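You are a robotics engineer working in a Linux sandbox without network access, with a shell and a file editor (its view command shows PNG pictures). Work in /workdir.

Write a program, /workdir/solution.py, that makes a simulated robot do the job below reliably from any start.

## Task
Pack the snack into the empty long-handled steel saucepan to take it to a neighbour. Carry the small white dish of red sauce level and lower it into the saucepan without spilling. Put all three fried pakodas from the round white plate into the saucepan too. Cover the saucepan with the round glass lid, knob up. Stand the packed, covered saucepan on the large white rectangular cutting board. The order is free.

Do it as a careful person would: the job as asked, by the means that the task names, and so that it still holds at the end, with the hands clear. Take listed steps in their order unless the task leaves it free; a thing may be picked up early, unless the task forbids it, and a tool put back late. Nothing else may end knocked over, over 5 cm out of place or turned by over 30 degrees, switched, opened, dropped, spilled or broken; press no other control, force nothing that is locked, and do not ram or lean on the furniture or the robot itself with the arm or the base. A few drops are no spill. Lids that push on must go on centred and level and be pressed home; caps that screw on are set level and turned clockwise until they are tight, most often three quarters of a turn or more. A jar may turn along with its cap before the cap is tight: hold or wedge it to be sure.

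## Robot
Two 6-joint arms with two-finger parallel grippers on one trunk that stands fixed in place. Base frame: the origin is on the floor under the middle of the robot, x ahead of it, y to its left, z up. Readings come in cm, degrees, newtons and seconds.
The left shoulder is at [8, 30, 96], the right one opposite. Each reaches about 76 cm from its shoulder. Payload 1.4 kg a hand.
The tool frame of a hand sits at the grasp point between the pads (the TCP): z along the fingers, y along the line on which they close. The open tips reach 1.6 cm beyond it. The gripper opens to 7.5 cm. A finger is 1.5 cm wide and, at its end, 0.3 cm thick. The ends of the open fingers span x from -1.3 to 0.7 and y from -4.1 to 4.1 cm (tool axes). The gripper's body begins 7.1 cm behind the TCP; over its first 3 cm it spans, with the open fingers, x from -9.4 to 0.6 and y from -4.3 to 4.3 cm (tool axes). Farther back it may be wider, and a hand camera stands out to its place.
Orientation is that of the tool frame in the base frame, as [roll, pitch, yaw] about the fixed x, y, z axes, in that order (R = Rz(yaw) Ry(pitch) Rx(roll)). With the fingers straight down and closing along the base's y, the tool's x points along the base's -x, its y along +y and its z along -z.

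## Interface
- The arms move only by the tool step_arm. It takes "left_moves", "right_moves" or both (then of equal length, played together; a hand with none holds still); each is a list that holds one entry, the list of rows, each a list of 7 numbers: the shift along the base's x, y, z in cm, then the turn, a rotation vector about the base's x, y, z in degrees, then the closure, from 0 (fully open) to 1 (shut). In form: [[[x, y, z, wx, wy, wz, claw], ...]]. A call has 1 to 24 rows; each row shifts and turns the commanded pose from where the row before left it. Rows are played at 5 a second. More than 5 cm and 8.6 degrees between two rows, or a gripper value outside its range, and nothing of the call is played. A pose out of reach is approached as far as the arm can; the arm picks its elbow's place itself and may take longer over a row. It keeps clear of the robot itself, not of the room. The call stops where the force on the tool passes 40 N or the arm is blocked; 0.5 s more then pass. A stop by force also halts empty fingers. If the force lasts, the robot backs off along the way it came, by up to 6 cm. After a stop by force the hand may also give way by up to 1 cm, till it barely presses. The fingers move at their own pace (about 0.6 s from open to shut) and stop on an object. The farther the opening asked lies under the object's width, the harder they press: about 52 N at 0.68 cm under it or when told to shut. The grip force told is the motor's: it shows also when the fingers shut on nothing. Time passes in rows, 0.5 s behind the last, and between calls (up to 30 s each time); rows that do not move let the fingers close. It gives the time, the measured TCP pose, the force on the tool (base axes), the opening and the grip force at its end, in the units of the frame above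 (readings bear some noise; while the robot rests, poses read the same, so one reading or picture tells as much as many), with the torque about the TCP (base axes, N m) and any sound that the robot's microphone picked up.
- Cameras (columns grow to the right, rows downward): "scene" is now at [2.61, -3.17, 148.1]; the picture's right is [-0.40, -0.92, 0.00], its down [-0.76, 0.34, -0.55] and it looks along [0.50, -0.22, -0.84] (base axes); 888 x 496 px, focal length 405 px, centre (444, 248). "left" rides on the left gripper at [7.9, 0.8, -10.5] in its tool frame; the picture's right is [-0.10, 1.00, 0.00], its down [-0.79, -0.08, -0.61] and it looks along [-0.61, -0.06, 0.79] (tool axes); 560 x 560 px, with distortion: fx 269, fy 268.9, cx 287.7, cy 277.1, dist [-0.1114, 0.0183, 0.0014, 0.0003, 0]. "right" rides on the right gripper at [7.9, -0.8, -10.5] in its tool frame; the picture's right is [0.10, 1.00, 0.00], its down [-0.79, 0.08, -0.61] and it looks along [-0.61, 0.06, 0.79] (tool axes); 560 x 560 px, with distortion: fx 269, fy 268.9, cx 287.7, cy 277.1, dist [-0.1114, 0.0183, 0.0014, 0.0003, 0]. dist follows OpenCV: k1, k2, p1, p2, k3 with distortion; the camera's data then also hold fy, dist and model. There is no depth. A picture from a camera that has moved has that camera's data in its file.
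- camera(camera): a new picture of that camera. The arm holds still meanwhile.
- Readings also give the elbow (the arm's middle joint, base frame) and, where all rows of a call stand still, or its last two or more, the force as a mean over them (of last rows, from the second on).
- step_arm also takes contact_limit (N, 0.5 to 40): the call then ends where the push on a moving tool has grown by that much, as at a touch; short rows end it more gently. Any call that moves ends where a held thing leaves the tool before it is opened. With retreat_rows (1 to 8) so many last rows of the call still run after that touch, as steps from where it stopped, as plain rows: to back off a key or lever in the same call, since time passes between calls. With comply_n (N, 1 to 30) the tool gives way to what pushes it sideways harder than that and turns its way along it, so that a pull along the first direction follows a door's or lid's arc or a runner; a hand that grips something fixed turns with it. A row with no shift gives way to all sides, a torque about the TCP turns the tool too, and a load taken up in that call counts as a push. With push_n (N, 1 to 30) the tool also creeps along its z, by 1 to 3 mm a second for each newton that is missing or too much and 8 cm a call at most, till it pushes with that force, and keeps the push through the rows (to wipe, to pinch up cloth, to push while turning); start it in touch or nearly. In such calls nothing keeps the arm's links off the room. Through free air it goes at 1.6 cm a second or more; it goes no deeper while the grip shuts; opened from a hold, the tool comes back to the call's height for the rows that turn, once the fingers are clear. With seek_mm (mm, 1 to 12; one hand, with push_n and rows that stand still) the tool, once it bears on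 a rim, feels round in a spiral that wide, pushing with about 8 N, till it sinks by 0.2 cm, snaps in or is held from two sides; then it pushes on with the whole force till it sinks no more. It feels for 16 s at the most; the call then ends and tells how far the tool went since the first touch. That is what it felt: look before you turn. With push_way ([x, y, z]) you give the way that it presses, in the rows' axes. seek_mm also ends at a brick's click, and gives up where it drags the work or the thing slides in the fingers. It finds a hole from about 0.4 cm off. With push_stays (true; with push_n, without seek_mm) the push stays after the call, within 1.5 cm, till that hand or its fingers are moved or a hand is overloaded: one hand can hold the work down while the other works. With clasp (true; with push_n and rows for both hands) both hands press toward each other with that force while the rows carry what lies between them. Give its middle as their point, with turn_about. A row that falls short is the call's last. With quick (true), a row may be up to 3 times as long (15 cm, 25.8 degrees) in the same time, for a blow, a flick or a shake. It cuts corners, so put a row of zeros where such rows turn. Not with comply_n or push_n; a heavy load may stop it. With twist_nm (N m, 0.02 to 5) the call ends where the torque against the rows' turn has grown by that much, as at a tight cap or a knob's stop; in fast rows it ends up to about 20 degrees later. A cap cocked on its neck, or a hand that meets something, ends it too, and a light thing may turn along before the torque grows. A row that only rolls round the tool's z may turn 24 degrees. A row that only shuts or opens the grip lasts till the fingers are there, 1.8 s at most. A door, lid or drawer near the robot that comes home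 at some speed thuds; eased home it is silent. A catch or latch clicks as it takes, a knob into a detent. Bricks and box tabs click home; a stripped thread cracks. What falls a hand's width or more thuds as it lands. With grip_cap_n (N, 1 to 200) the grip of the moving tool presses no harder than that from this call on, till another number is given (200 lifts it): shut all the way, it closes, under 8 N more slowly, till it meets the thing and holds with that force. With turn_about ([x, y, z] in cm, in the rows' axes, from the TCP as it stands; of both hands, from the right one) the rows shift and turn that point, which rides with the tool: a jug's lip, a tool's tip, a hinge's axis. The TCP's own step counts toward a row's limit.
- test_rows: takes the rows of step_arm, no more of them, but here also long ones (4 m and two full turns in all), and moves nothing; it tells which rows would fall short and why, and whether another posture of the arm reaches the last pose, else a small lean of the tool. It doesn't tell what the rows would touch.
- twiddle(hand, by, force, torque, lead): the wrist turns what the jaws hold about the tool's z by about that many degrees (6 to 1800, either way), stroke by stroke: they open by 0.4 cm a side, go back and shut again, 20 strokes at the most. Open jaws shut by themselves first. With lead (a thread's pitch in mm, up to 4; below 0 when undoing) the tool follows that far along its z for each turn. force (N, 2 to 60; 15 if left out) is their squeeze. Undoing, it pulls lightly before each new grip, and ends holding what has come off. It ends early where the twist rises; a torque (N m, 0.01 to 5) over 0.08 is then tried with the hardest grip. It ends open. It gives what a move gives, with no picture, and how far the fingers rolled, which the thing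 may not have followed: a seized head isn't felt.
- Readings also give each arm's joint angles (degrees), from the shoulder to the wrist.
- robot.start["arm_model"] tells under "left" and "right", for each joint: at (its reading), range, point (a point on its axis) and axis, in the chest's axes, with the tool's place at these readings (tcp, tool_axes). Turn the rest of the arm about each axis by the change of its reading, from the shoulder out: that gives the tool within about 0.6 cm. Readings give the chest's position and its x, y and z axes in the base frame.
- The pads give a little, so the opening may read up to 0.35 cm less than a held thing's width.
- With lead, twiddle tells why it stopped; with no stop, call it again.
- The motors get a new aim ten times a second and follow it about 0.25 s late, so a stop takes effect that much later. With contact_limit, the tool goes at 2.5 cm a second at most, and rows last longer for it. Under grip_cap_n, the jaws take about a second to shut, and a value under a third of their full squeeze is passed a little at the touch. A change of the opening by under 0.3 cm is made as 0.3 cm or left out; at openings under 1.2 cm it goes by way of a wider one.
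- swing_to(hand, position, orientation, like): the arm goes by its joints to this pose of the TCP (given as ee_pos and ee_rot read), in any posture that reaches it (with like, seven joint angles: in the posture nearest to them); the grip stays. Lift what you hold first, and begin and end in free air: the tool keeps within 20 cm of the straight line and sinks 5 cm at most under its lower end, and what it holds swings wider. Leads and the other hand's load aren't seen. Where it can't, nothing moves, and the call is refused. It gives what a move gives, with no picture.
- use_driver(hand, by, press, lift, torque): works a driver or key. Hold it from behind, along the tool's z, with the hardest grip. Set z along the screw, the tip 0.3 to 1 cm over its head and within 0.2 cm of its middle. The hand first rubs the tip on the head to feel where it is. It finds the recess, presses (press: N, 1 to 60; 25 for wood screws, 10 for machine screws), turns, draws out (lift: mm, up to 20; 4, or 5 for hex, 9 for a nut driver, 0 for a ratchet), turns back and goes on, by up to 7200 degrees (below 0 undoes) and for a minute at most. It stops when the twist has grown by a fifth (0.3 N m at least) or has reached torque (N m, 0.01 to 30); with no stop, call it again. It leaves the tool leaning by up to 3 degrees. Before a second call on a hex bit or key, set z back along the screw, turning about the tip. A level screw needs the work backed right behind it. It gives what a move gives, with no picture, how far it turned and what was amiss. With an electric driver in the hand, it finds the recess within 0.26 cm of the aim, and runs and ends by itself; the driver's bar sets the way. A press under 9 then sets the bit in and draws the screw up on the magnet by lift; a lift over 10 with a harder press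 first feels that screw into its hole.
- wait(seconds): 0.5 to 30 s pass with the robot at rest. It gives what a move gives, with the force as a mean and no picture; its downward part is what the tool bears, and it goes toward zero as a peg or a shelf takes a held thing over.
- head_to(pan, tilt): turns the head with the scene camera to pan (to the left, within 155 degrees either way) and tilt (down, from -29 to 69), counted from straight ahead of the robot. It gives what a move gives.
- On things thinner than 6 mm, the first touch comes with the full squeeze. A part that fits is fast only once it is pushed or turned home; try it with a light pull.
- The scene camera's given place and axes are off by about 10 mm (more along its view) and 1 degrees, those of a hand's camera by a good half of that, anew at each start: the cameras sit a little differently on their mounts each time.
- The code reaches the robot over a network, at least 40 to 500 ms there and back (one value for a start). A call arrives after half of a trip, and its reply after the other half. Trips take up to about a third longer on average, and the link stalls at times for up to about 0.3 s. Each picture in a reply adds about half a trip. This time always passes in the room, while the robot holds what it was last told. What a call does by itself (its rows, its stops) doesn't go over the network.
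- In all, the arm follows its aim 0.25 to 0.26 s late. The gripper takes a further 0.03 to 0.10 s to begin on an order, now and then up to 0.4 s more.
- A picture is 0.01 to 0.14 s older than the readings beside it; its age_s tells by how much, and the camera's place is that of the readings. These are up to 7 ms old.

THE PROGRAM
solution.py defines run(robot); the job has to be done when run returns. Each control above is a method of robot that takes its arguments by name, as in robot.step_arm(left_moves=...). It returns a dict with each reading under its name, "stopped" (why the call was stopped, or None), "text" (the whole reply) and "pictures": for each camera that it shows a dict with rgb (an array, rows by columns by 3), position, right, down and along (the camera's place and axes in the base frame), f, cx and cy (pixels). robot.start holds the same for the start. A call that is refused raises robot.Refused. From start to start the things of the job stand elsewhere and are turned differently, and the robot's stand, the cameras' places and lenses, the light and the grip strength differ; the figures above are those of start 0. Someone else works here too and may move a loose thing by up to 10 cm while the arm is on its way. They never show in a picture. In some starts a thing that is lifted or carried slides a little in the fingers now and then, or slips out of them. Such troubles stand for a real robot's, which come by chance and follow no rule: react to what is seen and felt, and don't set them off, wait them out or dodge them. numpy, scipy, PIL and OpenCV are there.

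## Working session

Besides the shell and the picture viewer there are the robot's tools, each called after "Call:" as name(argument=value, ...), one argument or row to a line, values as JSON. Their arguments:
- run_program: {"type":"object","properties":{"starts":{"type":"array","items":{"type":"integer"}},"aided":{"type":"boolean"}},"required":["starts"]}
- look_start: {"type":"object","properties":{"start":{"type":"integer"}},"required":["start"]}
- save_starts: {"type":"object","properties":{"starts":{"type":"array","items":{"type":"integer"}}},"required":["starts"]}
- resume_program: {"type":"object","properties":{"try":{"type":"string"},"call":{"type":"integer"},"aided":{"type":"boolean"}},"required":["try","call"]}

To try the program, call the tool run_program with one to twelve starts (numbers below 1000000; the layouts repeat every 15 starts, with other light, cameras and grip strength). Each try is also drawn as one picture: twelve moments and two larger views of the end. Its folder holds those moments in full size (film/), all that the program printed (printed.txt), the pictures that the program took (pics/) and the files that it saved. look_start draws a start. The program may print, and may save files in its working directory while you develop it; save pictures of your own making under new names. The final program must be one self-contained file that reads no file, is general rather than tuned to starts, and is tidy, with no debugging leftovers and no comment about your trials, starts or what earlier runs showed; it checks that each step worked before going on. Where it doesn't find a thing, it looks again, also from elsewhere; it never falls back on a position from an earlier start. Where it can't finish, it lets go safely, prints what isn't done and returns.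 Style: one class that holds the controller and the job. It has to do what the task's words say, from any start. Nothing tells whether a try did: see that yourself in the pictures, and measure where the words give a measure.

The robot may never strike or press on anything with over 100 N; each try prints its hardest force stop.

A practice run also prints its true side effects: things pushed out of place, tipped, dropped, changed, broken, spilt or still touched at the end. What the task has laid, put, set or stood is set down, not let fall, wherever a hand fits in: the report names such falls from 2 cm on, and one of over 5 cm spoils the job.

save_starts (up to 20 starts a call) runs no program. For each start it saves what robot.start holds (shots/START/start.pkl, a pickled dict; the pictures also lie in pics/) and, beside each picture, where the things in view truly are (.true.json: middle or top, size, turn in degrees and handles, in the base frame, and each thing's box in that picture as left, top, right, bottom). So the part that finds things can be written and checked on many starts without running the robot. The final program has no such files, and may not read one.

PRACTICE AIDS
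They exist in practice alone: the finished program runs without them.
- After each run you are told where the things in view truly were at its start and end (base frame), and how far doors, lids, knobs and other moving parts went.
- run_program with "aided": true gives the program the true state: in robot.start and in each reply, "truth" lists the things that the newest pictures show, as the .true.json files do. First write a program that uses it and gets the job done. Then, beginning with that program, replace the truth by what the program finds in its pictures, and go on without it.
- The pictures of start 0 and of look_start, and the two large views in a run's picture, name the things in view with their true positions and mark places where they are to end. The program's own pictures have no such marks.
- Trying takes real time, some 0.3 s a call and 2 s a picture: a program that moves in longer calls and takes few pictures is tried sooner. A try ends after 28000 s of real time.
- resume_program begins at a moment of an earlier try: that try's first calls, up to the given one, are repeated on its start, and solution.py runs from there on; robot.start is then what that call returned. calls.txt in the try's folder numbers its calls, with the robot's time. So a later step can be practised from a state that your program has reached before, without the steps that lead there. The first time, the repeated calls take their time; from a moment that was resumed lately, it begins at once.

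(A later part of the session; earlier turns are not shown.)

```bash
cd /workdir/dev; cat p1a_geom.py; cat p3_move.py
```

```text
"""Pack the sauce dish and the pakodas into the saucepan, stand it on the board and cover it.

Lengths are in cm and angles in radians unless a name or a comment says otherwise.
"""
from types import SimpleNamespace

import cv2
import numpy as np
from scipy.fft import fft2, ifft2, next_fast_len
from scipy.ndimage import gaussian_filter1d, map_coordinates, maximum_filter
from scipy.optimize import least_squares
from scipy.spatial.transform import Rotation

HANDS = ("left", "right")
SIDE = {"left": 1, "right": -1}
JOINTS = [0, 1, 3, 4, 5, 6]
UP = np.array([0.0, 0.0, 1.0])
DOWNWARD = np.diag([-1.0, 1.0, -1.0])
DEG = np.pi / 180

# Radius of each round thing's rim and the rim's height over its foot.
RIMS = {"pan": (8.92, 9.55), "dish": (4.27, 2.95), "plate": (9.96, 1.9), "lid": (9.0, 1.0), "board": (13.0, 1.1)}
DISH_INSIDE, DISH_BELLY, DISH_FOOT, SAUCE_RADIUS, SAUCE_DEPTH = 3.86, 3.1, 2.3, 3.57, 1.15
COUNTER_HEIGHT = 87.0
BOARD_SIZE = np.array([26.0, 38.0])
PAN_INSIDE, PAN_FLOOR, HANDLE_END = 8.0, 0.35, 25.5
# Distances along the handle from the middle of the saucepan, and its depth under the rim there.
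HANDLE_PROFILE = (10, 14, 19, 25), (1.8, 1.1, 0.85, 0.1)
PLATE_FLOOR = 0.6
PAKODA_RADIUS, PAKODA_MIDDLE = 1.7, 1.25
BATTER = 0.12
PAKODA_IN_HAND = np.array([-0.15, 0.0, 0.6])
PAKODAS = 3
# A pakoda held across its narrow side opens the jaws less than this; held otherwise it may pop out.
PAKODA_NARROW = 3.0
# The jaws close by at least this much when the flared rim of the saucepan slides down to their tips.
PAN_SLID = 0.14
KNOB_OVER_RIM, GLASS_RADIUS, LID_ON_PAN = 4.1, 7.9, 8.6
# A lid that misses its seat rides up on that side: by this many centimetres per radian of tilt.
MISS_PER_TILT = 9.7

# How a wall is pinched: its radius at the fingertips, their greatest depth under the rim, the depth
# at which the inner finger bears, and how far the rim stands out over the outer fingertip.
PINCHES = {"dish": SimpleNamespace(radius=3.9, depth=1.0, bearing=0.1, flare=0.18),
           "pan": SimpleNamespace(radius=8.1, depth=4.1, bearing=0.8, flare=0.58)}
# For each grip: the opening and the height of the approach, the squeeze (N), the openings at which
# the thing counts as held, how far the jaws open to let go, the way per row of a carry, the height
# of the first lift, how closely the loaded arm is steered, how far the thing may slide in the
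# fingers, and the room it wants round it.
GRIPS = {"dish": SimpleNamespace(gap=2.2, height=2.8, force=60, widths=(0.1, 0.9), parting=1.3, pace=1.3,
                                 hover=2.3, within=0.4, slide=1.7, room=1.0),
         "pan": SimpleNamespace(gap=4.0, height=5.7, force=60, widths=(0.4, 1.4), parting=2.6, pace=1.3,
                                hover=4.0, within=1.0, slide=3.4, room=2.5),
         "lid": SimpleNamespace(gap=7.0, height=3.0, force=60, widths=(3.3, 4.5), parting=2.8, pace=2.0,
                                hover=2.0, within=0.3, slide=2.0, room=1.0),
         "pakoda": SimpleNamespace(gap=5.4, height=3.5, force=3, widths=(1.9, 3.9), parting=0.8, pace=2.5,
                                   hover=2.5, within=0.4, slide=1.4)}
PACKING_DISTANCE = 48.0
MOST_SETBACKS = 16
# Words by which a stop tells that a load moved in the fingers, or that the arm stalled.
SHIFTED, STALLED = "left the tool", "blocked"
TURNS = np.arange(-120, 121, 8) * DEG
# The turn (degrees) by which a loaded arm may trail its command without care, and the share of
# its lead that the friction of the joints holds.
SAFE_LEAD, FRICTION_SHARE = 10.0, 0.3
STILL = np.zeros(6)

# Sections through a finger: tool z, tool x of its slanted edge, and its thickness.
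FINGER = np.array([[1.6, -0.9, 0.3], [0, -2.4, 0.65], [-1.8, -4.1, 1.3], [-2.8, -5.3, 1.7],
                   [-3.6, -6.6, 2.05], [-4.6, -9.4, 2.45], [-6.4, -9.4, 2.7]])
FINGERTIP, FINGER_LENGTH = np.array([0.7, 0.0, 1.6]), 8.7
# Corners of the left hand's fingers in the tool frame with the jaws shut, and the way each
# moves as they open: the two tips, the two outer heels and the end of the rack.
FINGER_CORNERS = np.array([[0.65, 0.17, 1.6], [0.65, -0.17, 1.6], [0.41, 2.53, -6.6],
                           [0.73, -2.39, -6.08], [0.64, -3.39, -6.36]])
FINGER_SIDES = np.array([1, -1, 1, -1, 1])

# Layout of the estimated state: joint offsets, the head camera's error, the counter's height,
# the places of the things, and the part of a hand's pose error that is new in every picture.
STATE = {"left": np.arange(0, 6), "right": np.arange(6, 12), "scene": np.arange(12, 18),
         "counter": np.arange(18, 19), "pan": np.arange(19, 21), "dish": np.arange(21, 23),
         "plate": np.arange(23, 25), "lid": np.arange(25, 27), "play": np.arange(27, 33),
         "board": np.arange(33, 36)}
STATE_SIZE = 36
PLAY = np.array([0.15, 0.15, 0.2, 0.5 * DEG, 0.5 * DEG, 0.3 * DEG])


class Setback(Exception):
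    """A step went wrong in a way that may be put right by looking again and repeating it."""


def needed(plan, name):
    if plan is None:
        raise Setback(f"there is no way to carry the {name} to its place")
    return plan


# ---------------------------------------------------------------------------- geometry

def grid(*ranges):
    return [part.ravel() for part in np.meshgrid(*ranges, indexing="ij")]


def degrees(first, last, step):
    return np.arange(first, last + step / 2, step) * DEG


def turn(vectors):
    """Rotation matrices of rotation vectors."""
    vectors = np.asarray(vectors, float)
    if vectors.ndim == 1:
        return cv2.Rodrigues(vectors)[0]
    return Rotation.from_rotvec(vectors.reshape(-1, 3)).as_matrix().reshape(vectors.shape + (3,))


def turns(axes, *angles):
    """Rotation matrices of turns about these axes, each carried along by the turns before it."""
    angles = np.stack(np.broadcast_arrays(*angles), -1)
    return Rotation.from_euler(axes, angles.reshape(-1, 3)).as_matrix().reshape(angles.shape + (3,))


def turn_between(start, end):
    """Rotation vectors, in base axes, that take orientations to others."""
    change = end @ np.swapaxes(start, -1, -2)
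    return Rotation.from_matrix(change.reshape(-1, 3, 3)).as_rotvec().reshape(change.shape[:-1])


def nearest_rotation(matrix):
    u, _, vt = np.linalg.svd(np.asarray(matrix, float))
    return u @ vt


def heading(angle):
    return np.stack([np.cos(angle), np.sin(angle), np.zeros(np.shape(angle))], -1)


def bearing(vector):
    return np.arctan2(vector[..., 1], vector[..., 0])


def wrap(angle):
    return (angle + np.pi) % (2 * np.pi) - np.pi


def flat(vector):
    return np.hypot(vector[..., 0], vector[..., 1])


def length(vector):
    return np.linalg.norm(vector, axis=-1)


def at_height(point, z):
    return np.array([point[0], point[1], z])


def placed(points, position, rot):
    """Points of a body at one pose or at many."""
    return position[..., None, :] + points @ np.swapaxes(rot, -1, -2)


def leaning(azimuth, tilt, roll=0.0):
    """Tool orientation: fingers down, rolled about the vertical, then leaned toward an azimuth."""
    return turns("ZYZ", azimuth, -tilt, roll) @ DOWNWARD


def carried(position, rot, start, end, angle):
    """The tool pose after what it holds has gone from one place to another, turning about the vertical."""
    spin = turns("ZYZ", angle, 0, 0)
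    return end + (spin @ (position - start)[..., None])[..., 0], spin @ rot


def between(positions, rots, steps):
    """Poses along paths that run straight from key pose to key pose."""
    if steps == 1 or positions.shape[1] == 1:
        return positions, rots
    shares = np.arange(steps)[:, None] / steps
    inner = positions[:, :-1, None] + shares * np.diff(positions, axis=1)[:, :, None]
    turned = turn(shares * turn_between(rots[:, :-1], rots[:, 1:])[:, :, None]) @ rots[:, :-1, None]
    return (np.hstack([inner.reshape(len(rots), -1, 3), positions[:, -1:]]),
            np.hstack([turned.reshape(len(rots), -1, 3, 3), rots[:, -1:]]))


def way_between(start, end):
    """The shift and the turn (degrees) from one pose to another."""
    return np.r_[end[0] - start[0], turn_between(start[1], end[1]) / DEG]


def straight_rows(way, pace):
    """Rows that add up to a shift and a turn, slower at both ends."""
    count = max(length(way[:3]) / pace, length(way[3:]) / min(3.5 * pace, 8.0))
    speeds = np.ones(1) if count < 0.7 else np.r_[0.4, np.ones(int(np.ceil(count - 0.8))), 0.4]
    return list(np.outer(speeds / speeds.sum(), way)) if count > 0.02 else []


def circle(radius, count=72):
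    return radius * heading(np.linspace(0, 2 * np.pi, count, endpoint=False))


def pinch_pose(name, rim, azimuth, side, tilt):
    """The tool pose that pinches the left (side 1) or right (-1) wall of a vessel, with the
    fingers flat on the wall and leaning toward an azimuth."""
    pinch = PINCHES[name]
    depth = np.minimum(pinch.depth, FINGER_LENGTH * np.cos(tilt) - 1.4)
    rise, width = depth - pinch.bearing, FINGERTIP[0] - FINGER[0, 1]
    front = np.minimum(rise / np.tan(tilt),
                       width * np.cos(tilt) + (rise - width * np.sin(tilt)) * np.tan(43 * DEG - tilt))
    ahead = np.asarray((rise * np.tan(tilt) - front) / 2)[..., None] * heading(azimuth)
    rot = turns("ZXY", azimuth, -side * np.arctan(pinch.flare / depth), -tilt) @ DOWNWARD
    tip = rim + pinch.radius * heading(azimuth + side * np.pi / 2) + ahead - np.multiply.outer(depth, UP)
    return tip - rot @ FINGERTIP, rot


# ---------------------------------------------------------------------------- arms

def read_arm(model, chest):
    axes = np.array(model["axis"], float)[JOINTS]
    axes /= length(axes)[:, None]
    points = np.array(model["point"])[JOINTS] + chest
    tcp, tool = np.array(model["tcp"]) + chest, nearest_rotation(np.array(model["tool_axes"]).T)
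    wrist = points[5] + axes[5] * ((points[4] - points[5]) @ axes[5])
    return SimpleNamespace(at=np.array(model["at"])[JOINTS] * DEG, limits=np.array(model["range"])[JOINTS] * DEG,
                           points=points, axes=axes, tcp=tcp, tool=tool, wrist=(tcp - wrist) @ tool,
                           links=length(np.diff([*points[1:4], wrist], axis=0)))


def forward(arm, joints):
    """Tool position, tool orientation, Jacobian and the joints' places at these joint angles."""
    rot, shift, axes, points = np.eye(3), np.zeros(3), [], []
    for axis, point, angle in zip(arm.axes, arm.points, joints - arm.at):
        axes.append(rot @ axis)
        points.append(rot @ point + shift)
        rot = rot @ turn(axis * angle)
        shift = points[-1] - rot @ point
    tcp = rot @ arm.tcp + shift
    return tcp, rot @ arm.tool, np.hstack([np.cross(axes, tcp - np.array(points)), axes]).T, points


def inverse(arm, position, rot, joints):
    """Joint angles nearest to a tool pose, and by how much they miss it."""
    scale = np.array([1, 1, 1, 20, 20, 20.0])
    for _ in range(40):
        tcp, tool, jacobian, _ = forward(arm, joints)
        miss = scale * np.r_[position - tcp, turn_between(tool, rot)]
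        if length(miss) < 0.01:
            break
        jacobian = jacobian * scale[:, None]
        step = np.linalg.solve(jacobian.T @ jacobian + np.eye(6), jacobian.T @ miss)
        moved = np.clip(joints + step * min(1, 0.5 / np.abs(step).max()), *arm.limits.T)
        if np.abs(moved - joints).max() < 1e-4:
            break
        joints = moved
    return joints, length(miss)


def posture(arm, position, rot):
    """For tool poses: the distance from shoulder to wrist, and the wrist's pitch, yaw and roll."""
    upper, fore, short = arm.links
    wrist = position - rot @ arm.wrist - arm.points[0]
    out = heading(bearing(wrist))
    along = rot[..., 2]
    lean = np.arctan2((along * out).sum(-1), -along[..., 2])
    shoulder = arm.points[1] - arm.points[0]
    ahead = flat(wrist) - flat(shoulder) - short * np.sin(lean)
    above = wrist[..., 2] - shoulder[2] + short * np.cos(lean)
    span = np.hypot(ahead, above)
    slope = np.arctan2(above, ahead) - np.arccos(np.clip((fore ** 2 + span ** 2 - upper ** 2) / (2 * fore * span), -1, 1))
    across = out * np.cos(lean)[..., None] + UP * np.sin(lean)[..., None]
    return (span, slope - lean, np.arcsin(np.clip(np.cross(out, along)[..., 2], -1, 1)),
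            np.arccos(np.clip(-(rot[..., 0] * across).sum(-1), -1, 1)))


def reach_to_spare(arm, offsets, position, rot):
    """How far tool poses lie inside the range in which the arm moves steadily, with the elbow
    well bent and the wrist off its stops; 5 degrees at the wrist count as a centimetre."""
    upper, fore, _ = arm.links
    span, pitch, yaw, roll = posture(arm, position, rot)
    known_span, known_pitch = posture(arm, arm.tcp, arm.tool)[:2]
    known_bend = np.arccos((known_span ** 2 - upper ** 2 - fore ** 2) / (2 * upper * fore))
    least_bend = max(known_bend - arm.at[2] + offsets[2] + 37 * DEG, 16 * DEG)
    longest = np.sqrt(upper ** 2 + fore ** 2 + 2 * upper * fore * np.cos(least_bend))
    pitch = pitch - known_pitch + arm.at[3] - offsets[3]
    wrist = np.min([arm.limits[3, 1] - np.abs(pitch), 75 * DEG - np.abs(yaw), arm.limits[5, 1] - 3 * DEG - roll], axis=0)
    return np.min([longest - span, span - 24, wrist / (5 * DEG) - 1], axis=0)


# ---------------------------------------------------------------------------- clearance

def spaced(first, last, spacing):
    return np.linspace(first, last, int(np.ceil(abs(last - first) / spacing)) + 1)


def hand_points(gap, mount, spacing):
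    """Points on the outside of the fingers, the gripper's body and its camera, in the tool frame."""
    points = []
    for z in np.r_[spaced(1.6, -4.6, spacing), -6.4]:
        edge, thick = (np.interp(-z, -FINGER[:, 0], FINGER[:, k]) for k in (1, 2))
        for x in spaced(FINGERTIP[0], edge, spacing):
            y = gap / 2 + (thick if z < -4.5 else np.interp(x, [edge, edge / 2], [min(thick, 0.6), thick]))
            points += [[x, y, z], [x, -y, z]]
    points += [[x, y, -7.1] for x in spaced(-9.4, 0.6, spacing) for y in (-4.3, 4.3)]
    points += [[x, y, z] for x, z in ((-9.4, -6.4), (0.6, -7.1), (-1.3, -16)) for y in spaced(-4.3, 4.3, spacing)]
    points += [[x, 0, -11.5] for x in spaced(-1, 7, spacing)]
    camera = np.stack(grid([-1.3, 0, 1.3], [-1.3, 1.3], [0, -1.3, -2.6]), 1) @ mount.axes + mount.position
    return np.vstack([points, camera])


def fingertip_rise(points, rots, margin):
    """How much higher than usual a hand must be at a pakoda to keep a margin over the floor."""
    return np.maximum(margin - PAKODA_MIDDLE - ((points - PAKODA_IN_HAND) @ rots[:, 2].T).min(axis=0), 0)


def thing_points(name, handle=0.0):
    """Points on the outside of a thing, from the middle of its rim or, for a pakoda, from its own."""
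    if name == "pakoda":
        return np.vstack([circle(PAKODA_RADIUS, 12), -PAKODA_MIDDLE * UP])
    radius, height = RIMS[name]
    points = np.vstack([circle(radius, 24), circle(DISH_FOOT if name == "dish" else 8.2, 24) - height * UP])
    if name == "dish":
        points = np.vstack([points, circle(DISH_BELLY, 24) - (height - PAKODA_MIDDLE) * UP, -height * UP])
    if name == "pan":
        points = np.vstack([points, np.outer(spaced(11, HANDLE_END, 2), heading(handle)) - 1.5 * UP])
    return points


def upright(middle, radius, top, hollow=-np.inf, end=None):
    """An obstacle that stands on the counter: a disc, a ring, or a bar from its middle to an end."""
    return SimpleNamespace(middle=middle[:2], radius=radius, top=top, hollow=hollow,
                           run=None if end is None else (end - middle)[:2])


def clearance(points, obstacles, enough=3.5):
    """The least distance of a body's points from the obstacles; negative where they overlap."""
    def radial(x, y):
        x, y = x - float(thing.middle[0]), y - float(thing.middle[1])
        if thing.run is not None:
            run_x, run_y = map(float, thing.run)
            share = np.clip((x * run_x + y * run_y) / (run_x ** 2 + run_y ** 2), 0, 1)
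            x, y = x - share * run_x, y - share * run_y
        return np.sqrt(x * x + y * y)

    x, y, z = np.moveaxis(points.reshape(-1, *points.shape[-2:]), 2, 0).astype(np.float32, order="C")
    middle_x, middle_y, lowest = x.mean(axis=1), y.mean(axis=1), z.min(axis=1)
    size = np.sqrt((x - middle_x[:, None]) ** 2 + (y - middle_y[:, None]) ** 2).max(axis=1)
    least = np.full(len(x), enough)
    for thing in obstacles:
        near = np.maximum(radial(middle_x, middle_y) - size - thing.radius, lowest - thing.top) < least
        if near.any():
            away, over = radial(x[near], y[near]), z[near] - float(thing.top)
            aside = np.maximum(thing.hollow - away, away - thing.radius)
            distance = np.sqrt(np.maximum(aside, 0) ** 2 + np.maximum(over, 0) ** 2) + np.minimum(np.maximum(aside, over), 0)
            least[near] = np.minimum(least[near], distance.min(axis=1))
    return least.reshape(points.shape[:-2])


    # ------------------------------------------------------------------------ planning

    def obstacles(self, *left_out):
        """All that the hands must keep clear of, but for the named parts."""
        def pakodas(places):
            return [upright(place, PAKODA_RADIUS, place[2] + PAKODA_MIDDLE) for place in places]

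        pan, plate, lid, board = (self.rim(name) for name in ("pan", "plate", "lid", "board"))
        deep, wide = self.board_axes()
        things = {
            "counter": [upright(np.zeros(3), 300, self.counter)],
            "robot": [upright(np.array([0, -28, 0]), 12, 150, end=np.array([0, 28, 0]))],
            "clutter": [upright(board + 40 * deep - 90 * wide, 30, self.counter + 8.5, end=board + 40 * deep + 90 * wide)],
            "board": [upright(board - 15 * wide + part * deep, 5, board[2], end=board + 15 * wide + part * deep)
                      for part in (-8.2, 0, 8.2)],
            "plate": [upright(plate, RIMS["plate"][0], plate[2], hollow=8.0)],
            "dish": [upright(self.rim("dish"), RIMS["dish"][0], self.rim("dish")[2])],
            "lid": [upright(lid, RIMS["lid"][0], lid[2] + 1), upright(lid, 6, lid[2] + 2.4)],
            "knob": [upright(lid, 2, lid[2] + KNOB_OVER_RIM + 0.7)],
            "pan": [upright(pan, RIMS["pan"][0], pan[2], hollow=PAN_INSIDE)],
            "handle": [upright(pan + 10.5 * heading(self.handle), 1.4, pan[2], end=pan + HANDLE_END * heading(self.handle))],
            "floors": [upright(plate, 8.0, self.counter + PLATE_FLOOR - 0.5), upright(pan, 8.0, self.pan_floor - 0.5)],
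            "pakoda": pakodas(self.loose[:1]), "others": pakodas(self.loose[1:]), "packed": pakodas(self.packed)}
        return [thing for name, parts in things.items() if name not in left_out for thing in parts]

    def parts(self, name):
        """The obstacles that go along when a thing is carried."""
        if name == "pan":
            return ("pan", "handle", "packed") + ("dish",) * self.in_pan(self.rim("dish"))
        return ("lid", "knob") if name == "lid" else (name,)

    def spare(self, hand, positions, rots):
        return reach_to_spare(self.arm[hand], self.state[STATE[hand]], positions, rots)

    def rate(self, hand, keys, liking, body, obstacles, wanted, least=0.0, overreach=-1.3):
        """Scores of many paths through key poses: the liking for each, less what it lacks in reach
        and in wanted clearance. One that is out of reach, too tight or not among the better ones
        scores -inf."""
        positions = np.stack([np.broadcast_to(position, (len(liking), 3)) for position, _ in keys], 1)
        rots = np.stack([np.broadcast_to(rot, (len(liking), 3, 3)) for _, rot in keys], 1)

        def strain(spare):
            return np.where(spare > overreach, 1.5 * np.maximum(0.8 - spare, 0) ** 2, np.inf)

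        scores = liking - strain(self.spare(hand, positions, rots).min(axis=1))
        for count, steps in ((5000, 1), (400, 5)):
            best = np.argsort(-scores)[:min(count, np.isfinite(scores).sum())]
            scores = np.full(len(liking), -np.inf)
            for first in range(0, len(best), 100):
                part = best[first:first + 100]
                poses = between(positions[part], rots[part], steps)
                room = clearance(placed(body, *poses), obstacles)
                lack = np.maximum(wanted - room, 0) ** 2
                score = liking[part] - 4 * lack.mean(axis=1) - 4 * lack.max(axis=1)
                score -= strain(self.spare(hand, *poses).min(axis=1))
                scores[part] = np.where(room.min(axis=1) > least, score, -np.inf)
        return scores

    def body(self, hand, gap, spacing=2.0):
        points = hand_points(gap, self.mount[hand], spacing)
        return np.vstack([points, self.held.points]) if self.held else points

    def radial(self, hand, point):
        return bearing(point - self.arm[hand].points[0])

    def distance(self, hand, point):
        return flat(point - self.arm[hand].points[1])

    # ------------------------------------------------------------------------ moving

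    def play(self, rows, **options):
        """Play each hand's rows together; tell why they were stopped, if they were."""
        count = max(len(part) for part in rows.values())
        rows = {hand: [[*map(float, row), self.claw[hand]] for row in list(part) + [STILL] * (count - len(part))]
                for hand, part in rows.items()}
        for first in range(0, count, 24):
            moves = {hand + "_moves": [part[first:first + 24]] for hand, part in rows.items()}
            self.reading = self.robot.step_arm(**moves, **options)
            stopped = self.reading["stopped"] or ""
            if self.held:
                self.follow_hold(rows.get(self.held.hand, [])[first:first + 24], stopped)
            if stopped:
                break
        return stopped

    def follow_hold(self, rows, stopped):
        """Keep track of the pose commanded to the loaded hand, and notice if the load slides or is gone.
        A load that only shifts in the fingers stops the arm just as one that falls out."""
        held, grip, reached = self.held, GRIPS[self.held.name], self.read_pose(self.held.hand)
        for row in np.array(rows):
            held.aim = held.aim[0] + row[:3], turn(row[3:6] * DEG) @ held.aim[1]
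        if stopped:
            held.slack = held.slack + way_between(reached, held.aim) if STALLED in stopped else STILL
            held.aim = reached
        if held.name == "pan" and not held.slid and grip.widths[0] < self.gap(held.hand) < held.width - PAN_SLID:
            held.slid, drop = True, 0.75 * grip.slide * UP @ self.pose(held.hand)[1]
            held.middle, held.points = held.middle - drop, held.points - drop
            raise Setback("the saucepan slid in the fingers")
        if SHIFTED in stopped and self.gap(held.hand) > grip.widths[0]:
            self.set_gap(held.hand, 0, grip.force)
            held.width = self.gap(held.hand)
        if self.gap(held.hand) < grip.widths[0]:
            tcp, tool = self.pose(held.hand)
            self.way_out[held.hand] = self.way_out[held.hand] or [(tcp + 3 * UP, tool)]
            self.note_release()
            raise Setback(f"the {held.name} slipped out of the fingers")

    def note_release(self):
        """What was held now lies below where the hand had it."""
        held, self.held = self.held, None
        tcp, tool = self.pose(held.hand)
        place = tcp + tool @ held.middle
        angle = turn_between(held.grasp.rots[0], tool)[2]
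        self.note_move(held.name, held.grasp.middle, place, angle)
        if held.name != "pakoda":
            self.forget(held.name, 0.6)

    def as_read(self, hand, position, rot):
        """The pose that the arm reads when the tool truly is at a pose."""
        arm, offsets = self.arm[hand], self.state[STATE[hand]]
        seed = np.array([arm.axes[0, 2] * self.radial(hand, position), 0.4, 1.2, 0.8, np.pi / 2, 0.0])
        joints, miss = inverse(SimpleNamespace(**{**vars(arm), "at": arm.at - offsets}), position, rot, seed)
        if miss > 1.5:
            raise Setback(f"the {hand} hand can't reach {np.round(position).tolist()}")
        return forward(arm, joints)[:2]

    def rows_through(self, hand, keys, pace):
        """Rows that take the tool straight from pose to pose, easing off at each."""
        poses = [self.read_pose(hand)] + [self.as_read(hand, *key) for key in keys]
        return [row for ends in zip(poses, poses[1:]) for row in straight_rows(way_between(*ends), pace)] + [STILL]

    def bear(self, rows):
        """Play rows with a load. The soft arm bears it by trailing its command, but a call that
        ends with a long lead counts as stalled and lets the arm sag. So the command is slackened
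        at the end of the call, and the slack is taken up at the start of the next."""
        held = self.held
        rows = straight_rows(held.slack, 2.0) + rows
        heavy = length((way_between(self.pose(held.hand), held.aim) + held.slack)[3:]) > SAFE_LEAD
        held.slack = heavy * FRICTION_SHARE * (way_between(self.read_pose(held.hand), held.aim) + held.slack)
        return self.play({held.hand: rows + [STILL, -held.slack / 2, -held.slack / 2] * bool(heavy)})

    def go(self, hand, keys, pace):
        """Take the tool through poses; a loaded arm that stalls takes up its load once more."""
        rows = self.rows_through(hand, keys, pace)
        if not self.held:
            return self.play({hand: rows})
        for part in np.array_split(rows, 1 + len(rows) // 18):
            stopped = self.bear(list(part))
            if STALLED in stopped:
                stopped = self.bear([STILL])
            if stopped:
                self.held.slack = STILL
                break
        return stopped

    def move(self, hand, position, rot, pace=1.5, within=0.3, tries=8):
        """Move the tool straight to a pose and correct what the soft joints leave over.
        Gives the distance by which it stays short."""
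        corrected = 0.0
        for count in range(tries):
            stopped = self.go(hand, [(position, rot)], pace)
            tcp, tool = self.pose(hand)
            miss = max(length(position - tcp), 0.2 * length(turn_between(tool, rot)) / DEG)
            corrected += miss
            if miss < within or (stopped and SHIFTED not in stopped) or (count > 2 and corrected > 3):
                break
        return length(position - tcp)

    def withdraw(self, hand):
        """Leave a narrow place by the way on which the hand came in."""
        keys, self.way_out[hand] = self.way_out[hand], ()
        if keys:
            self.play({hand: self.rows_through(hand, keys, 1.2)})

    def travel(self, hand, position, rot, tries=3):
        """Take the tool to a pose through free air: up and back, across, then out and down.
        Where the wrist can't turn the short way round, it unwinds halfway."""
        self.withdraw(hand)
        here, now = self.pose(hand)
        level = bool(self.held) and self.held.name != "pakoda"
        rises, backs = [0, 2.5, 5, 8, 11, 14], [0, 3, 7]
        up, back, end_up, end_back, unwind = grid(rises, backs, rises, backs, [0] if level else [0, 1])
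        first = here + np.outer(up, UP) - np.outer(back, heading(self.radial(hand, here)))
        last = position + np.outer(end_up, UP) - np.outer(end_back, heading(self.radial(hand, position)))
        middle = (first + last) / 2
        bulge = np.maximum(np.minimum(self.distance(hand, first), self.distance(hand, last)) - 3 - self.distance(hand, middle), 0)
        middle += bulge[:, None] * heading(self.radial(hand, middle))
        halfway = np.where(unwind[:, None, None], leaning(self.radial(hand, middle), 20 * DEG),
                           turn(turn_between(now, rot) / 2) @ now)
        keys = [(here, now), (first, now), (middle, halfway), (last, rot), (position, rot)]
        way = length(first - here) + length(last - first) + length(position - last)
        body = self.body(hand, max(self.gap(hand), 7.5 * (1 - self.claw[hand])))
        obstacles = self.obstacles(*self.parts(self.held.name) if self.held else ())
        ends = np.array([here, position]), np.array([now, rot])
        least = min(*clearance(placed(body, *ends), obstacles), 0.2) - 0.3
        liking = -0.04 * way - 3 * unwind - 0.1 * (up + end_up) * level - 0.1 * (np.sign(up + back) + np.sign(end_up + end_back))
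        scores = self.rate(hand, keys, liking, body, obstacles, 2.5, least, overreach=min(*self.spare(hand, *ends), -1) - 0.3)
        best = scores.argmax()
        if np.isinf(scores[best]):
            raise Setback(f"the {hand} hand has no free way")
        keys = [(first[best], now)] + [(middle[best], halfway[best])] * bool(unwind[best] or bulge[best])
        keys += [(last[best], rot), (position, rot)]
        stopped = self.go(hand, keys, GRIPS[self.held.name].pace if self.held else 4.0)
        if tries > 1 and SHIFTED in stopped:
            self.travel(hand, position, rot, tries - 1)
        elif stopped:
            raise Setback(f"the {hand} hand was stopped on its way: {stopped}")

    def move_both(self, poses):
        return self.play({hand: self.rows_through(hand, [pose], 4.0) for hand, pose in poses.items()})

    def set_gap(self, hand, gap, force=200):
        """Open or close the jaws to a width, pressing no harder than a force."""
        self.claw[hand] = float(np.clip(1 - gap / 7.5, 0, 1))
        for _ in range(4):
            before = self.gap(hand)
            self.play({hand: [STILL] * 3}, grip_cap_n=force)
            if force > 8 or abs(self.gap(hand) - before) < 0.06:
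                break

    def park_pose(self, hand):
        side = SIDE[hand]
        return np.array([20.0, side * 54.0, self.counter + 19]), leaning(side * 55 * DEG, 30 * DEG)

    def park(self, *hands):
        for hand in hands:
            if length(self.pose(hand)[0] - self.park_pose(hand)[0]) > 5:
                self.travel(hand, *self.park_pose(hand))
```

```bash
cd /workdir/dev; cat p5_job.py
```

```text
    # ------------------------------------------------------------------------ taking and setting down

    def grasps(self, hand, name):
        """The best grasp of each kind that a hand has of a thing."""
        middle = self.place_of(name)
        radial, swings = self.radial(hand, middle), degrees(-50, 50, 10)
        kinds = len(swings)
        if name == "pakoda":
            tilt, roll, swing = grid(degrees(4, 34, 6), degrees(-100, 100, 20), swings)
            rots = leaning(radial + swing, tilt, roll)
            rise = fingertip_rise(hand_points(GRIPS[name].gap, self.mount[hand], 2.0), rots, 0.1)
            positions = middle - rots @ PAKODA_IN_HAND + np.outer(rise, UP)
            across = np.cos(2 * bearing(rots[:, :, 1]) - np.angle(self.narrow))
            liking = 2 * across - np.abs(tilt - 8 * DEG) - 2 * np.abs(rots[:, 2, 1]) - 2 * rise
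        elif name == "lid":
            tilt, swing = grid(degrees(46, 64, 3), swings)
            rots = leaning(radial + swing, tilt)
            positions, liking = middle + KNOB_OVER_RIM * UP - 0.4 * rots[:, :, 2], -np.abs(tilt - 50 * DEG)
        else:
            tilts, liked = (degrees(23, 56, 3), 26 * DEG) if name == "dish" else (degrees(45, 65, 5), 50 * DEG)
            side, tilt, swing = grid([1, -1], tilts, swings)
            positions, rots = pinch_pose(name, middle, radial + swing, side, tilt)
            liking, kinds = -3 * np.abs(tilt - liked), kinds if name == "dish" else 1
        grip = GRIPS[name]
        places, poses = self.as_it_lies(name, positions, rots)
        scores = self.rate(hand, [(places + grip.height * UP, poses), (places, poses)], liking - 0.4 * np.abs(swing),
                           hand_points(grip.gap, self.mount[hand], 1.2), self.obstacles("knob" if name == "lid" else name),
                           0.9 if name == "pakoda" else 1.8).reshape(-1, kinds)
        best = (scores.argmax(axis=1) + kinds * np.arange(len(scores)))[np.isfinite(scores.max(axis=1))]
        if not len(best):
            raise Setback(f"the {hand} hand can't get at the {name}")
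        return SimpleNamespace(middle=middle, positions=positions[best], rots=rots[best], scores=scores.ravel()[best])

    def plan_carry(self, hand, name, spots, liking, support, entry=None, grasps=None):
        """The best way to take a thing and set it down level at one of the spots, or None.

        The liking is given for each spot, or for each spot and each of the turns in TURNS.
        """
        grasps = grasps or (self.held.grasp if self.held else self.grasps(hand, name))
        shapes = np.array([thing_points(name, self.handle + angle) for angle in TURNS])
        room = clearance(spots[:, None, None] + shapes, self.obstacles("counter", "floors", *support, *self.parts(name)))
        liking = np.where(room > 0.1, liking - 2 * np.maximum(GRIPS[name].room - room, 0) ** 2 - 0.1 * np.abs(TURNS), -np.inf)
        spot, angle = np.nonzero(np.isfinite(liking))
        grasp, pair = grid(np.arange(len(grasps.scores)), np.arange(len(spot)))
        spot, angle = spot[pair], angle[pair]
        if not len(spot):
            return None
        positions, rots = carried(grasps.positions[grasp], grasps.rots[grasp], grasps.middle, spots[spot], TURNS[angle])
        keys, tight = [positions + GRIPS[name].hover * UP, positions], name == "dish" and "pan" in support
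        if entry is not None:
            keys.insert(0, positions + entry - spots[spot])
        scores = self.rate(hand, [(key, rots) for key in keys], grasps.scores[grasp] + liking[spot, angle],
                           hand_points(GRIPS[name].parting, self.mount[hand], 0.8 if tight else 2.0),
                           self.obstacles(*self.parts(name)), 0.9 if tight else 1.8)
        best = scores.argmax()
        if np.isinf(scores[best]):
            return None
        return SimpleNamespace(score=scores[best], middle=grasps.middle, position=grasps.positions[grasp[best]],
                               rot=grasps.rots[grasp[best]], spot=spots[spot[best]],
                               keys=[(key[best], rots[best]) for key in keys])

    def grasp(self, hand, name, planner):
        """Look at a thing and grasp it as the planner says."""
        grip = GRIPS[name]
        self.park(*set(HANDS) - {hand})
        self.claw[hand] = 1 - grip.gap / 7.5
        for attempt in range(4):
            was = self.place_of(name)
            self.look_at(hand, name, needed(planner(), name).rot)
            plan = needed(planner(), name)
            position, rot = self.as_it_lies(name, plan.position, plan.rot)
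            above = position + grip.height * UP, rot
            self.travel(hand, *above)
            self.move(hand, *above, within=0.45)
            place = self.check_place(hand, name)
            if place is None and attempt and flat(plan.middle - was) < 1:
                place = plan.middle
            if place is not None and flat(place - plan.middle) < 1.5:
                break
        else:
            raise Setback(f"the {name} doesn't stay where it is")
        position = position + place - plan.middle
        self.way_out[hand] = [above]
        if self.move(hand, position, rot, pace=0.9, within=0.25, tries=3 if name == "pakoda" else 8) > 0.9:
            raise Setback(f"the hand met something on its way to the {name}")
        over = self.pose(hand)[0][2] - position[2]
        if name == "pakoda" and over > 0.2:
            # Fingertips that press on the floor would stall under so light a squeeze.
            self.play({hand: [np.r_[1.6 * over * UP, 0, 0, 0], STILL]})
        middle, aim = (place - at_height(position, self.pose(hand)[0][2])) @ rot, self.read_pose(hand)
        self.set_gap(hand, 0, grip.force)
        if not grip.widths[0] < self.gap(hand) < grip.widths[1]:
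            self.set_gap(hand, grip.gap)
            raise Setback(f"the fingers missed the {name}")
        grasp = SimpleNamespace(middle=place, positions=(place - plan.rot @ middle)[None], rots=plan.rot[None],
                                scores=np.zeros(1))
        self.held = SimpleNamespace(hand=hand, name=name, width=self.gap(hand), middle=middle, grasp=grasp, aim=aim,
                                    points=middle + thing_points(name, self.handle) @ plan.rot, slack=STILL, slid=False)

    def take(self, hand, name, planner):
        """Grasp a thing and lift it. A pakoda that feels wide is grasped anew, across its other side."""
        self.grasp(hand, name, planner)
        if name == "pakoda" and self.gap(hand) > PAKODA_NARROW:
            self.narrow = -2 * np.exp(2j * bearing(self.held.grasp.rots[0][:, 1]))
            self.held = None
            self.set_gap(hand, GRIPS[name].gap)
            self.grasp(hand, name, planner)
        self.lift()

    def lift(self):
        """Raise what is held clear of its support."""
        hand, name, grip = self.held.hand, self.held.name, GRIPS[self.held.name]
        position, rot = self.over_start()
        self.way_out[hand] = ()
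        self.move(hand, position, rot, pace=0.8, within=grip.within + 0.4)
        if position[2] - self.pose(hand)[0][2] > 0.6 * grip.hover:
            raise Setback(f"the {name} doesn't come up")

    def set_down(self, planner, target=None):
        """Carry what is held to where the planner says, lower it, let go and rise."""
        hand, name = self.held.hand, self.held.name
        grip, steady = GRIPS[name], False
        for _ in range(4):
            plan = needed(planner(), name)
            self.travel(hand, *plan.keys[0])
            self.move(hand, *plan.keys[0], pace=1.0, within=grip.within)
            was = self.rim(target or name)
            place = self.check_place(hand, target) if target else was
            if place is None and steady:
                place = was
            if place is None:
                self.travel(hand, *self.over_start())
                if self.sight(self.picture("scene"), target) is None:
                    raise Setback(f"the {target} isn't where it was")
                steady = flat(self.rim(target) - was) < 1
            elif flat(place - was) < 1.5:
                break
        else:
            raise Setback(f"the {target} doesn't stay where it is")
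        keys = [(position + place - was, rot) for position, rot in plan.keys]
        for count, key in enumerate(keys[1:]):
            self.way_out[hand] = keys[count::-1]
            short = self.move(hand, *key, pace=1.0) if name == "pakoda" or key is not keys[-1] else self.land(*key)
            if short > grip.slide:
                raise Setback(f"the {name} met something on its way down")
        self.let_go()
        self.withdraw(hand)

    def over_start(self):
        """The pose in which the loaded hand was just after lifting."""
        return self.held.grasp.positions[0] + GRIPS[self.held.name].hover * UP, self.held.grasp.rots[0]

    def land(self, position, rot):
        """Lower what is held to a pose and hand its weight over to what lies below, so that the
        soft arm neither presses nor springs back on letting go. Gives how far it stays above."""
        hand = self.held.hand
        for count in range(3):
            stopped = self.go(hand, [(position, rot)], 0.7)
            lags = not count and not stopped and 0.6 < self.pose(hand)[0][2] - position[2] < 2
            if not lags and SHIFTED not in stopped:
                break
        goal, self.held.slack = self.as_read(hand, position, rot), STILL
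        for _ in range(3):
            before = self.read_pose(hand)[0][2]
            eased = at_height(goal[0], before - 0.3), goal[1]
            self.play({hand: straight_rows(way_between(self.held.aim, eased), 0.8) + [STILL]})
            if before - self.read_pose(hand)[0][2] < 0.4:
                return self.pose(hand)[0][2] - position[2]
            if self.pose(hand)[0][2] < position[2] - 2:
                break
        raise Setback(f"nothing bears the {self.held.name}")

    def let_go(self):
        hand, name = self.held.hand, self.held.name
        if name in ("pan", "lid"):
            tcp, tool = self.pose(hand)
            self.way_out[hand] = [(tcp + GRIPS[name].height * UP, tool)]
        self.note_release()
        self.set_gap(hand, self.gap(hand) + GRIPS[name].parting)

    def resting(self, name, places, base):
        """Where a thing's rim is when it stands at places on a support of this height."""
        places = np.atleast_2d(places)
        return np.c_[places[:, :2], np.full(len(places), self.counter + base + RIMS[name][1])]

    # ------------------------------------------------------------------------ the job

    def bring_pan_near(self):
        """Unless it stands so already, stand the saucepan where the left hand can work deep inside it."""
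        def liking(spots, handles):
            away = np.abs(wrap(handles - self.radial("left", spots)[:, None] + 65 * DEG))
            return (-0.5 * np.maximum(self.distance("left", spots) - PACKING_DISTANCE, 0)[:, None] ** 2
                    - 8 * np.maximum(away - 55 * DEG, 0) ** 2)

        def planner():
            pan = self.rim("pan")
            nearest = min(pan[0], self.rim("lid")[0] - 0.5, self.rim("plate")[0] - 1.5)
            spots = np.stack(grid(nearest + np.arange(0, 9, 1.5), np.arange(-15, 25, 1.0)), 1)
            spots = self.resting("pan", spots, 0)
            spots = spots[np.abs(self.distance("left", spots) - PACKING_DISTANCE) < 4]
            merit = liking(spots, self.handle + TURNS) - 0.03 * flat(spots - pan)[:, None]
            return self.plan_carry("right", "pan", spots, merit, ())

        if liking(self.rim("pan")[None], np.array([self.handle])).item() < -2.5:
            self.take("right", "pan", planner)
            self.set_down(planner)

    def plan_insertion(self, grasps=None):
        """The best way to stand the dish in the saucepan, to one side as the left arm sees it."""
        pan = self.rim("pan")
        radial = self.radial("left", pan)
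        angle, radius = grid(degrees(-175, 180, 10), [2.7, 3.1])
        spots = self.resting("dish", pan + radius[:, None] * heading(radial + angle), self.base["pan"] + PAN_FLOOR)
        liking = -2 * np.abs(np.abs(angle) - 85 * DEG) * (len(self.packed) < 3) + 0.6 * (radius - 3)
        entry = pan + (RIMS["dish"][1] + 1.2) * UP - 1.5 * heading(radial)
        return self.plan_carry("left", "dish", spots, liking[:, None], ("pan",), entry, grasps)

    def dish_spot(self):
        """Where in the saucepan the dish stands or is going to stand; None if there is no room for it."""
        if self.in_pan(self.rim("dish")):
            return self.rim("dish")
        side, tilt = grid([1, -1], degrees(23, 29, 3))
        azimuth = np.full(len(side), self.radial("left", self.rim("pan")))
        positions, rots = pinch_pose("dish", np.zeros(3), azimuth, side, tilt)
        plan = self.plan_insertion(SimpleNamespace(middle=np.zeros(3), positions=positions, rots=rots,
                                                   scores=np.zeros(len(side))))
        return plan and plan.spot

    def unpack_one(self):
        """Choose a pakoda that lies in the dish's way to be laid anew, the innermost first."""
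        packed = sorted(self.packed, key=lambda place: flat(place - self.rim("pan")))
        for k in [*range(len(packed)), 0]:
            self.packed = packed[:k] + packed[k + 1:]
            if self.dish_spot() is not None:
                break
        self.loose.insert(0, packed[k])
        self.delivered -= 1

    def plan_slot(self):
        """The best way to lay a pakoda in the saucepan. The side away from the dish's spot is
        filled from as near to the left shoulder as the hand gets."""
        pan = self.rim("pan")
        radial = self.radial("left", pan)
        angle, radius = grid(degrees(-135, 135, 7.5), [3.8, 4.5, 5.2])
        slots = self.pakoda_level(pan) + radius[:, None] * heading(radial + angle)
        dish = needed(self.dish_spot(), "dish")
        room = np.min([flat(slots - dish) - 2.5] + [flat(slots - place) for place in self.packed], axis=0)
        room -= 2 * PAKODA_RADIUS
        slot, swing, tilt, roll = grid(np.flatnonzero(room > -0.8), degrees(-80, 80, 20), degrees(4, 36, 8),
                                       degrees(-120, 120, 15))
        if not len(slot):
            return None
        rots = leaning(radial + swing, tilt, roll)
        body = hand_points((self.held.width if self.held else 3.4) + GRIPS["pakoda"].parting, self.mount["left"], 0.8)
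        fall = np.maximum(fingertip_rise(body, rots, 0.2), 0.2)
        positions = slots[slot] + np.outer(fall, UP) - rots @ PAKODA_IN_HAND
        entry = pan + (PAKODA_MIDDLE + 2.0) * UP - 1.5 * heading(radial) - rots @ PAKODA_IN_HAND
        liking = 2 * np.abs(angle[slot]) - 3 * np.maximum(0.6 - room[slot], 0) ** 2 + 0.4 * radius[slot] - fall
        keys = [entry, positions + GRIPS["pakoda"].hover * UP, positions]
        obstacles = self.obstacles("pakoda", "packed") + [upright(place, 0.6, place[2] + 0.4) for place in self.packed]
        scores = self.rate("left", [(key, rots) for key in keys], liking, body, obstacles, 0.9)
        best = scores.argmax()
        if np.isinf(scores[best]):
            return None
        return SimpleNamespace(keys=[(key[best], rots[best]) for key in keys])

    def pack_pakodas(self):
        def planner():
            grasps = self.grasps("left", "pakoda")
            best = (grasps.scores - 0.4 * length(turn_between(grasps.rots, slot.keys[0][1]))).argmax()
            return SimpleNamespace(middle=grasps.middle, position=grasps.positions[best], rot=grasps.rots[best])

        self.bring_pan_near()
        self.park("right")
        for _ in range(PAKODAS + 4):
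            self.look_into_pan("left")
            self.loose.sort(key=lambda place: self.distance("left", place))
            if self.packed and self.dish_spot() is None:
                self.unpack_one()
            counts = len(self.packed), self.delivered
            if min(counts) >= PAKODAS:
                return
            if not self.loose:
                self.see_loose(self.look_at("left", "plate"))
            if not self.loose and max(counts) >= PAKODAS:
                return
            if not self.loose:
                raise Setback("a pakoda is missing")
            slot = needed(self.plan_slot(), "pakoda")
            self.take("left", "pakoda", planner)
            self.set_down(self.plan_slot, "pan")
            self.delivered += 1
        raise Setback("the pakodas aren't all in the saucepan")

    def pack_dish(self):
        """Lower the dish into the saucepan. Where the hand can't take it steeply enough for that,
        the dish first goes onto the empty plate, which is nearer."""
        def to_plate():
            spots = self.resting("dish", self.rim("plate"), PLATE_FLOOR)
            return self.plan_carry("left", "dish", spots, np.zeros((1, 1)), ("plate",))

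        if not self.in_pan(self.rim("dish")):
            self.bring_pan_near()
            direct = self.plan_insertion()
            if (direct is None or direct.score < -2.5) and flat(self.rim("dish") - self.rim("plate")) > 4:
                self.take("left", "dish", to_plate)
                self.set_down(to_plate, "plate")
            self.take("left", "dish", self.plan_insertion)
            self.set_down(self.plan_insertion, "pan")
        view = self.look_into_pan("left")
        if self.find(view, "dish") is None or not self.in_pan(self.rim("dish")):
            raise Setback("the dish doesn't show in the saucepan")

    def stand_on_board(self):
        def planner():
            deep, wide = self.board_axes()
            back, aside = grid(np.arange(-4.8, 0.1, 0.6), np.arange(-9, 9.1, 1.5))
            spots = self.resting("pan", self.rim("board") + np.outer(back, deep) + np.outer(aside, wide), RIMS["board"][1])
            liking = (-0.6 * np.maximum(10.5 - self.on_board(spots), 0) ** 2
                      - 0.25 * np.maximum(self.distance("right", spots) - 60, 0) ** 2)
            handles = self.handle + TURNS
            under_hand = np.maximum(np.abs(wrap(handles - self.radial("right", spots)[:, None])) - 140 * DEG, 0)
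            overhang = np.maximum(4.5 - self.on_board(spots[:, None] + RIMS["pan"][0] * heading(handles)), 0)
            return self.plan_carry("right", "pan", spots, liking[:, None] - 4 * under_hand - 0.3 * overhang ** 2, ("board",))

        if self.on_board(self.rim("pan")) < 7.4:
            self.take("right", "pan", planner)
            self.set_down(planner, "board")
        self.look_at("right", "pan")
        if self.on_board(self.rim("pan")) < 7.4:
            raise Setback("the saucepan doesn't stand on the board")

    def cover(self):
        """Lay the lid on the saucepan; lift and shift it again until it lies level in its seat."""
        def planner():
            seat = self.lid_seat()
            radial = self.radial("right", seat)
            beside = 0 if self.covered else 3 * heading(radial) + 10 * heading(radial + np.pi / 2)
            return self.plan_carry("right", "lid", seat[None], np.zeros((1, 1)), ("pan", "handle"), seat + 4 * UP - beside)

        if not self.covered:
            position, rot = needed(planner(), "lid").keys[-1]
            self.travel("right", position + 5 * UP - 3 * heading(self.radial("right", position)), rot)
            self.sight(self.picture("right"), "pan")
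        for _ in range(5):
            if self.covered:
                self.look_at("right", "lid")
                if not self.tilt["lid"].any() and flat(self.rim("lid") - self.rim("pan")) < 1.6:
                    return
            target = None if self.covered else "pan"
            self.take("right", "lid", planner)
            self.set_down(planner, target)
        raise Setback("the lid doesn't lie in its seat")

    def put_back(self):
        """Set down what is held where it was taken or, if the fingers barely hold it, where it is."""
        if self.held and self.held.slid:
            self.put_down_here()
        elif self.held:
            hand, grasp = self.held.hand, self.held.grasp
            self.travel(hand, *self.over_start())
            self.move(hand, *self.over_start(), pace=1.0, within=GRIPS[self.held.name].within)
            self.way_out[hand] = [self.over_start()]
            self.land(grasp.positions[0], grasp.rots[0])
            self.let_go()

    def put_down_here(self):
        """Lower what is held straight onto whatever lies below it."""
        if self.held:
            tcp, tool = self.pose(self.held.hand)
            lowest = placed(self.held.points, tcp, tool)[:, 2].min()
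            floor = self.counter + self.support(self.held.name, tcp + tool @ self.held.middle)
            self.way_out[self.held.hand] = [(tcp, tool)]
            self.land(tcp - (lowest - floor) * UP, tool)
            self.let_go()

    def recover(self):
        """Put back what is held, clear the view and look at everything anew."""
        self.put_back()
        self.park(*HANDS)
        self.survey()

    def attempt(self, step, *arguments):
        """Do a step and tell whether it worked."""
        try:
            step(*arguments)
            return True
        except (Setback, self.robot.Refused) as setback:
            print("Setback:", setback)
            return False

    def do_job(self):
        steps = [(self.prepare, "readying the hands"), (self.survey, "finding the things"),
                 (self.calibrate, "measuring the arms"), (self.pack_pakodas, "putting the pakodas into the saucepan"),
                 (self.pack_dish, "lowering the dish into the saucepan"),
                 (self.stand_on_board, "standing the saucepan on the board"), (self.cover, "covering the saucepan")]
        setbacks, in_order = 0, True
        while steps and setbacks < MOST_SETBACKS:
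            if in_order or not self.known("board"):
                in_order = self.attempt(steps[0][0])
                steps = steps[in_order:]
            else:
                in_order = self.attempt(self.recover)
            setbacks += not in_order
        self.attempt(self.put_back)
        self.attempt(self.put_down_here)
        for hand in self.mount:
            self.attempt(self.park, hand)
        print("Not done: " + "; ".join(label for _, label in steps) if steps else "The job is done.")
```

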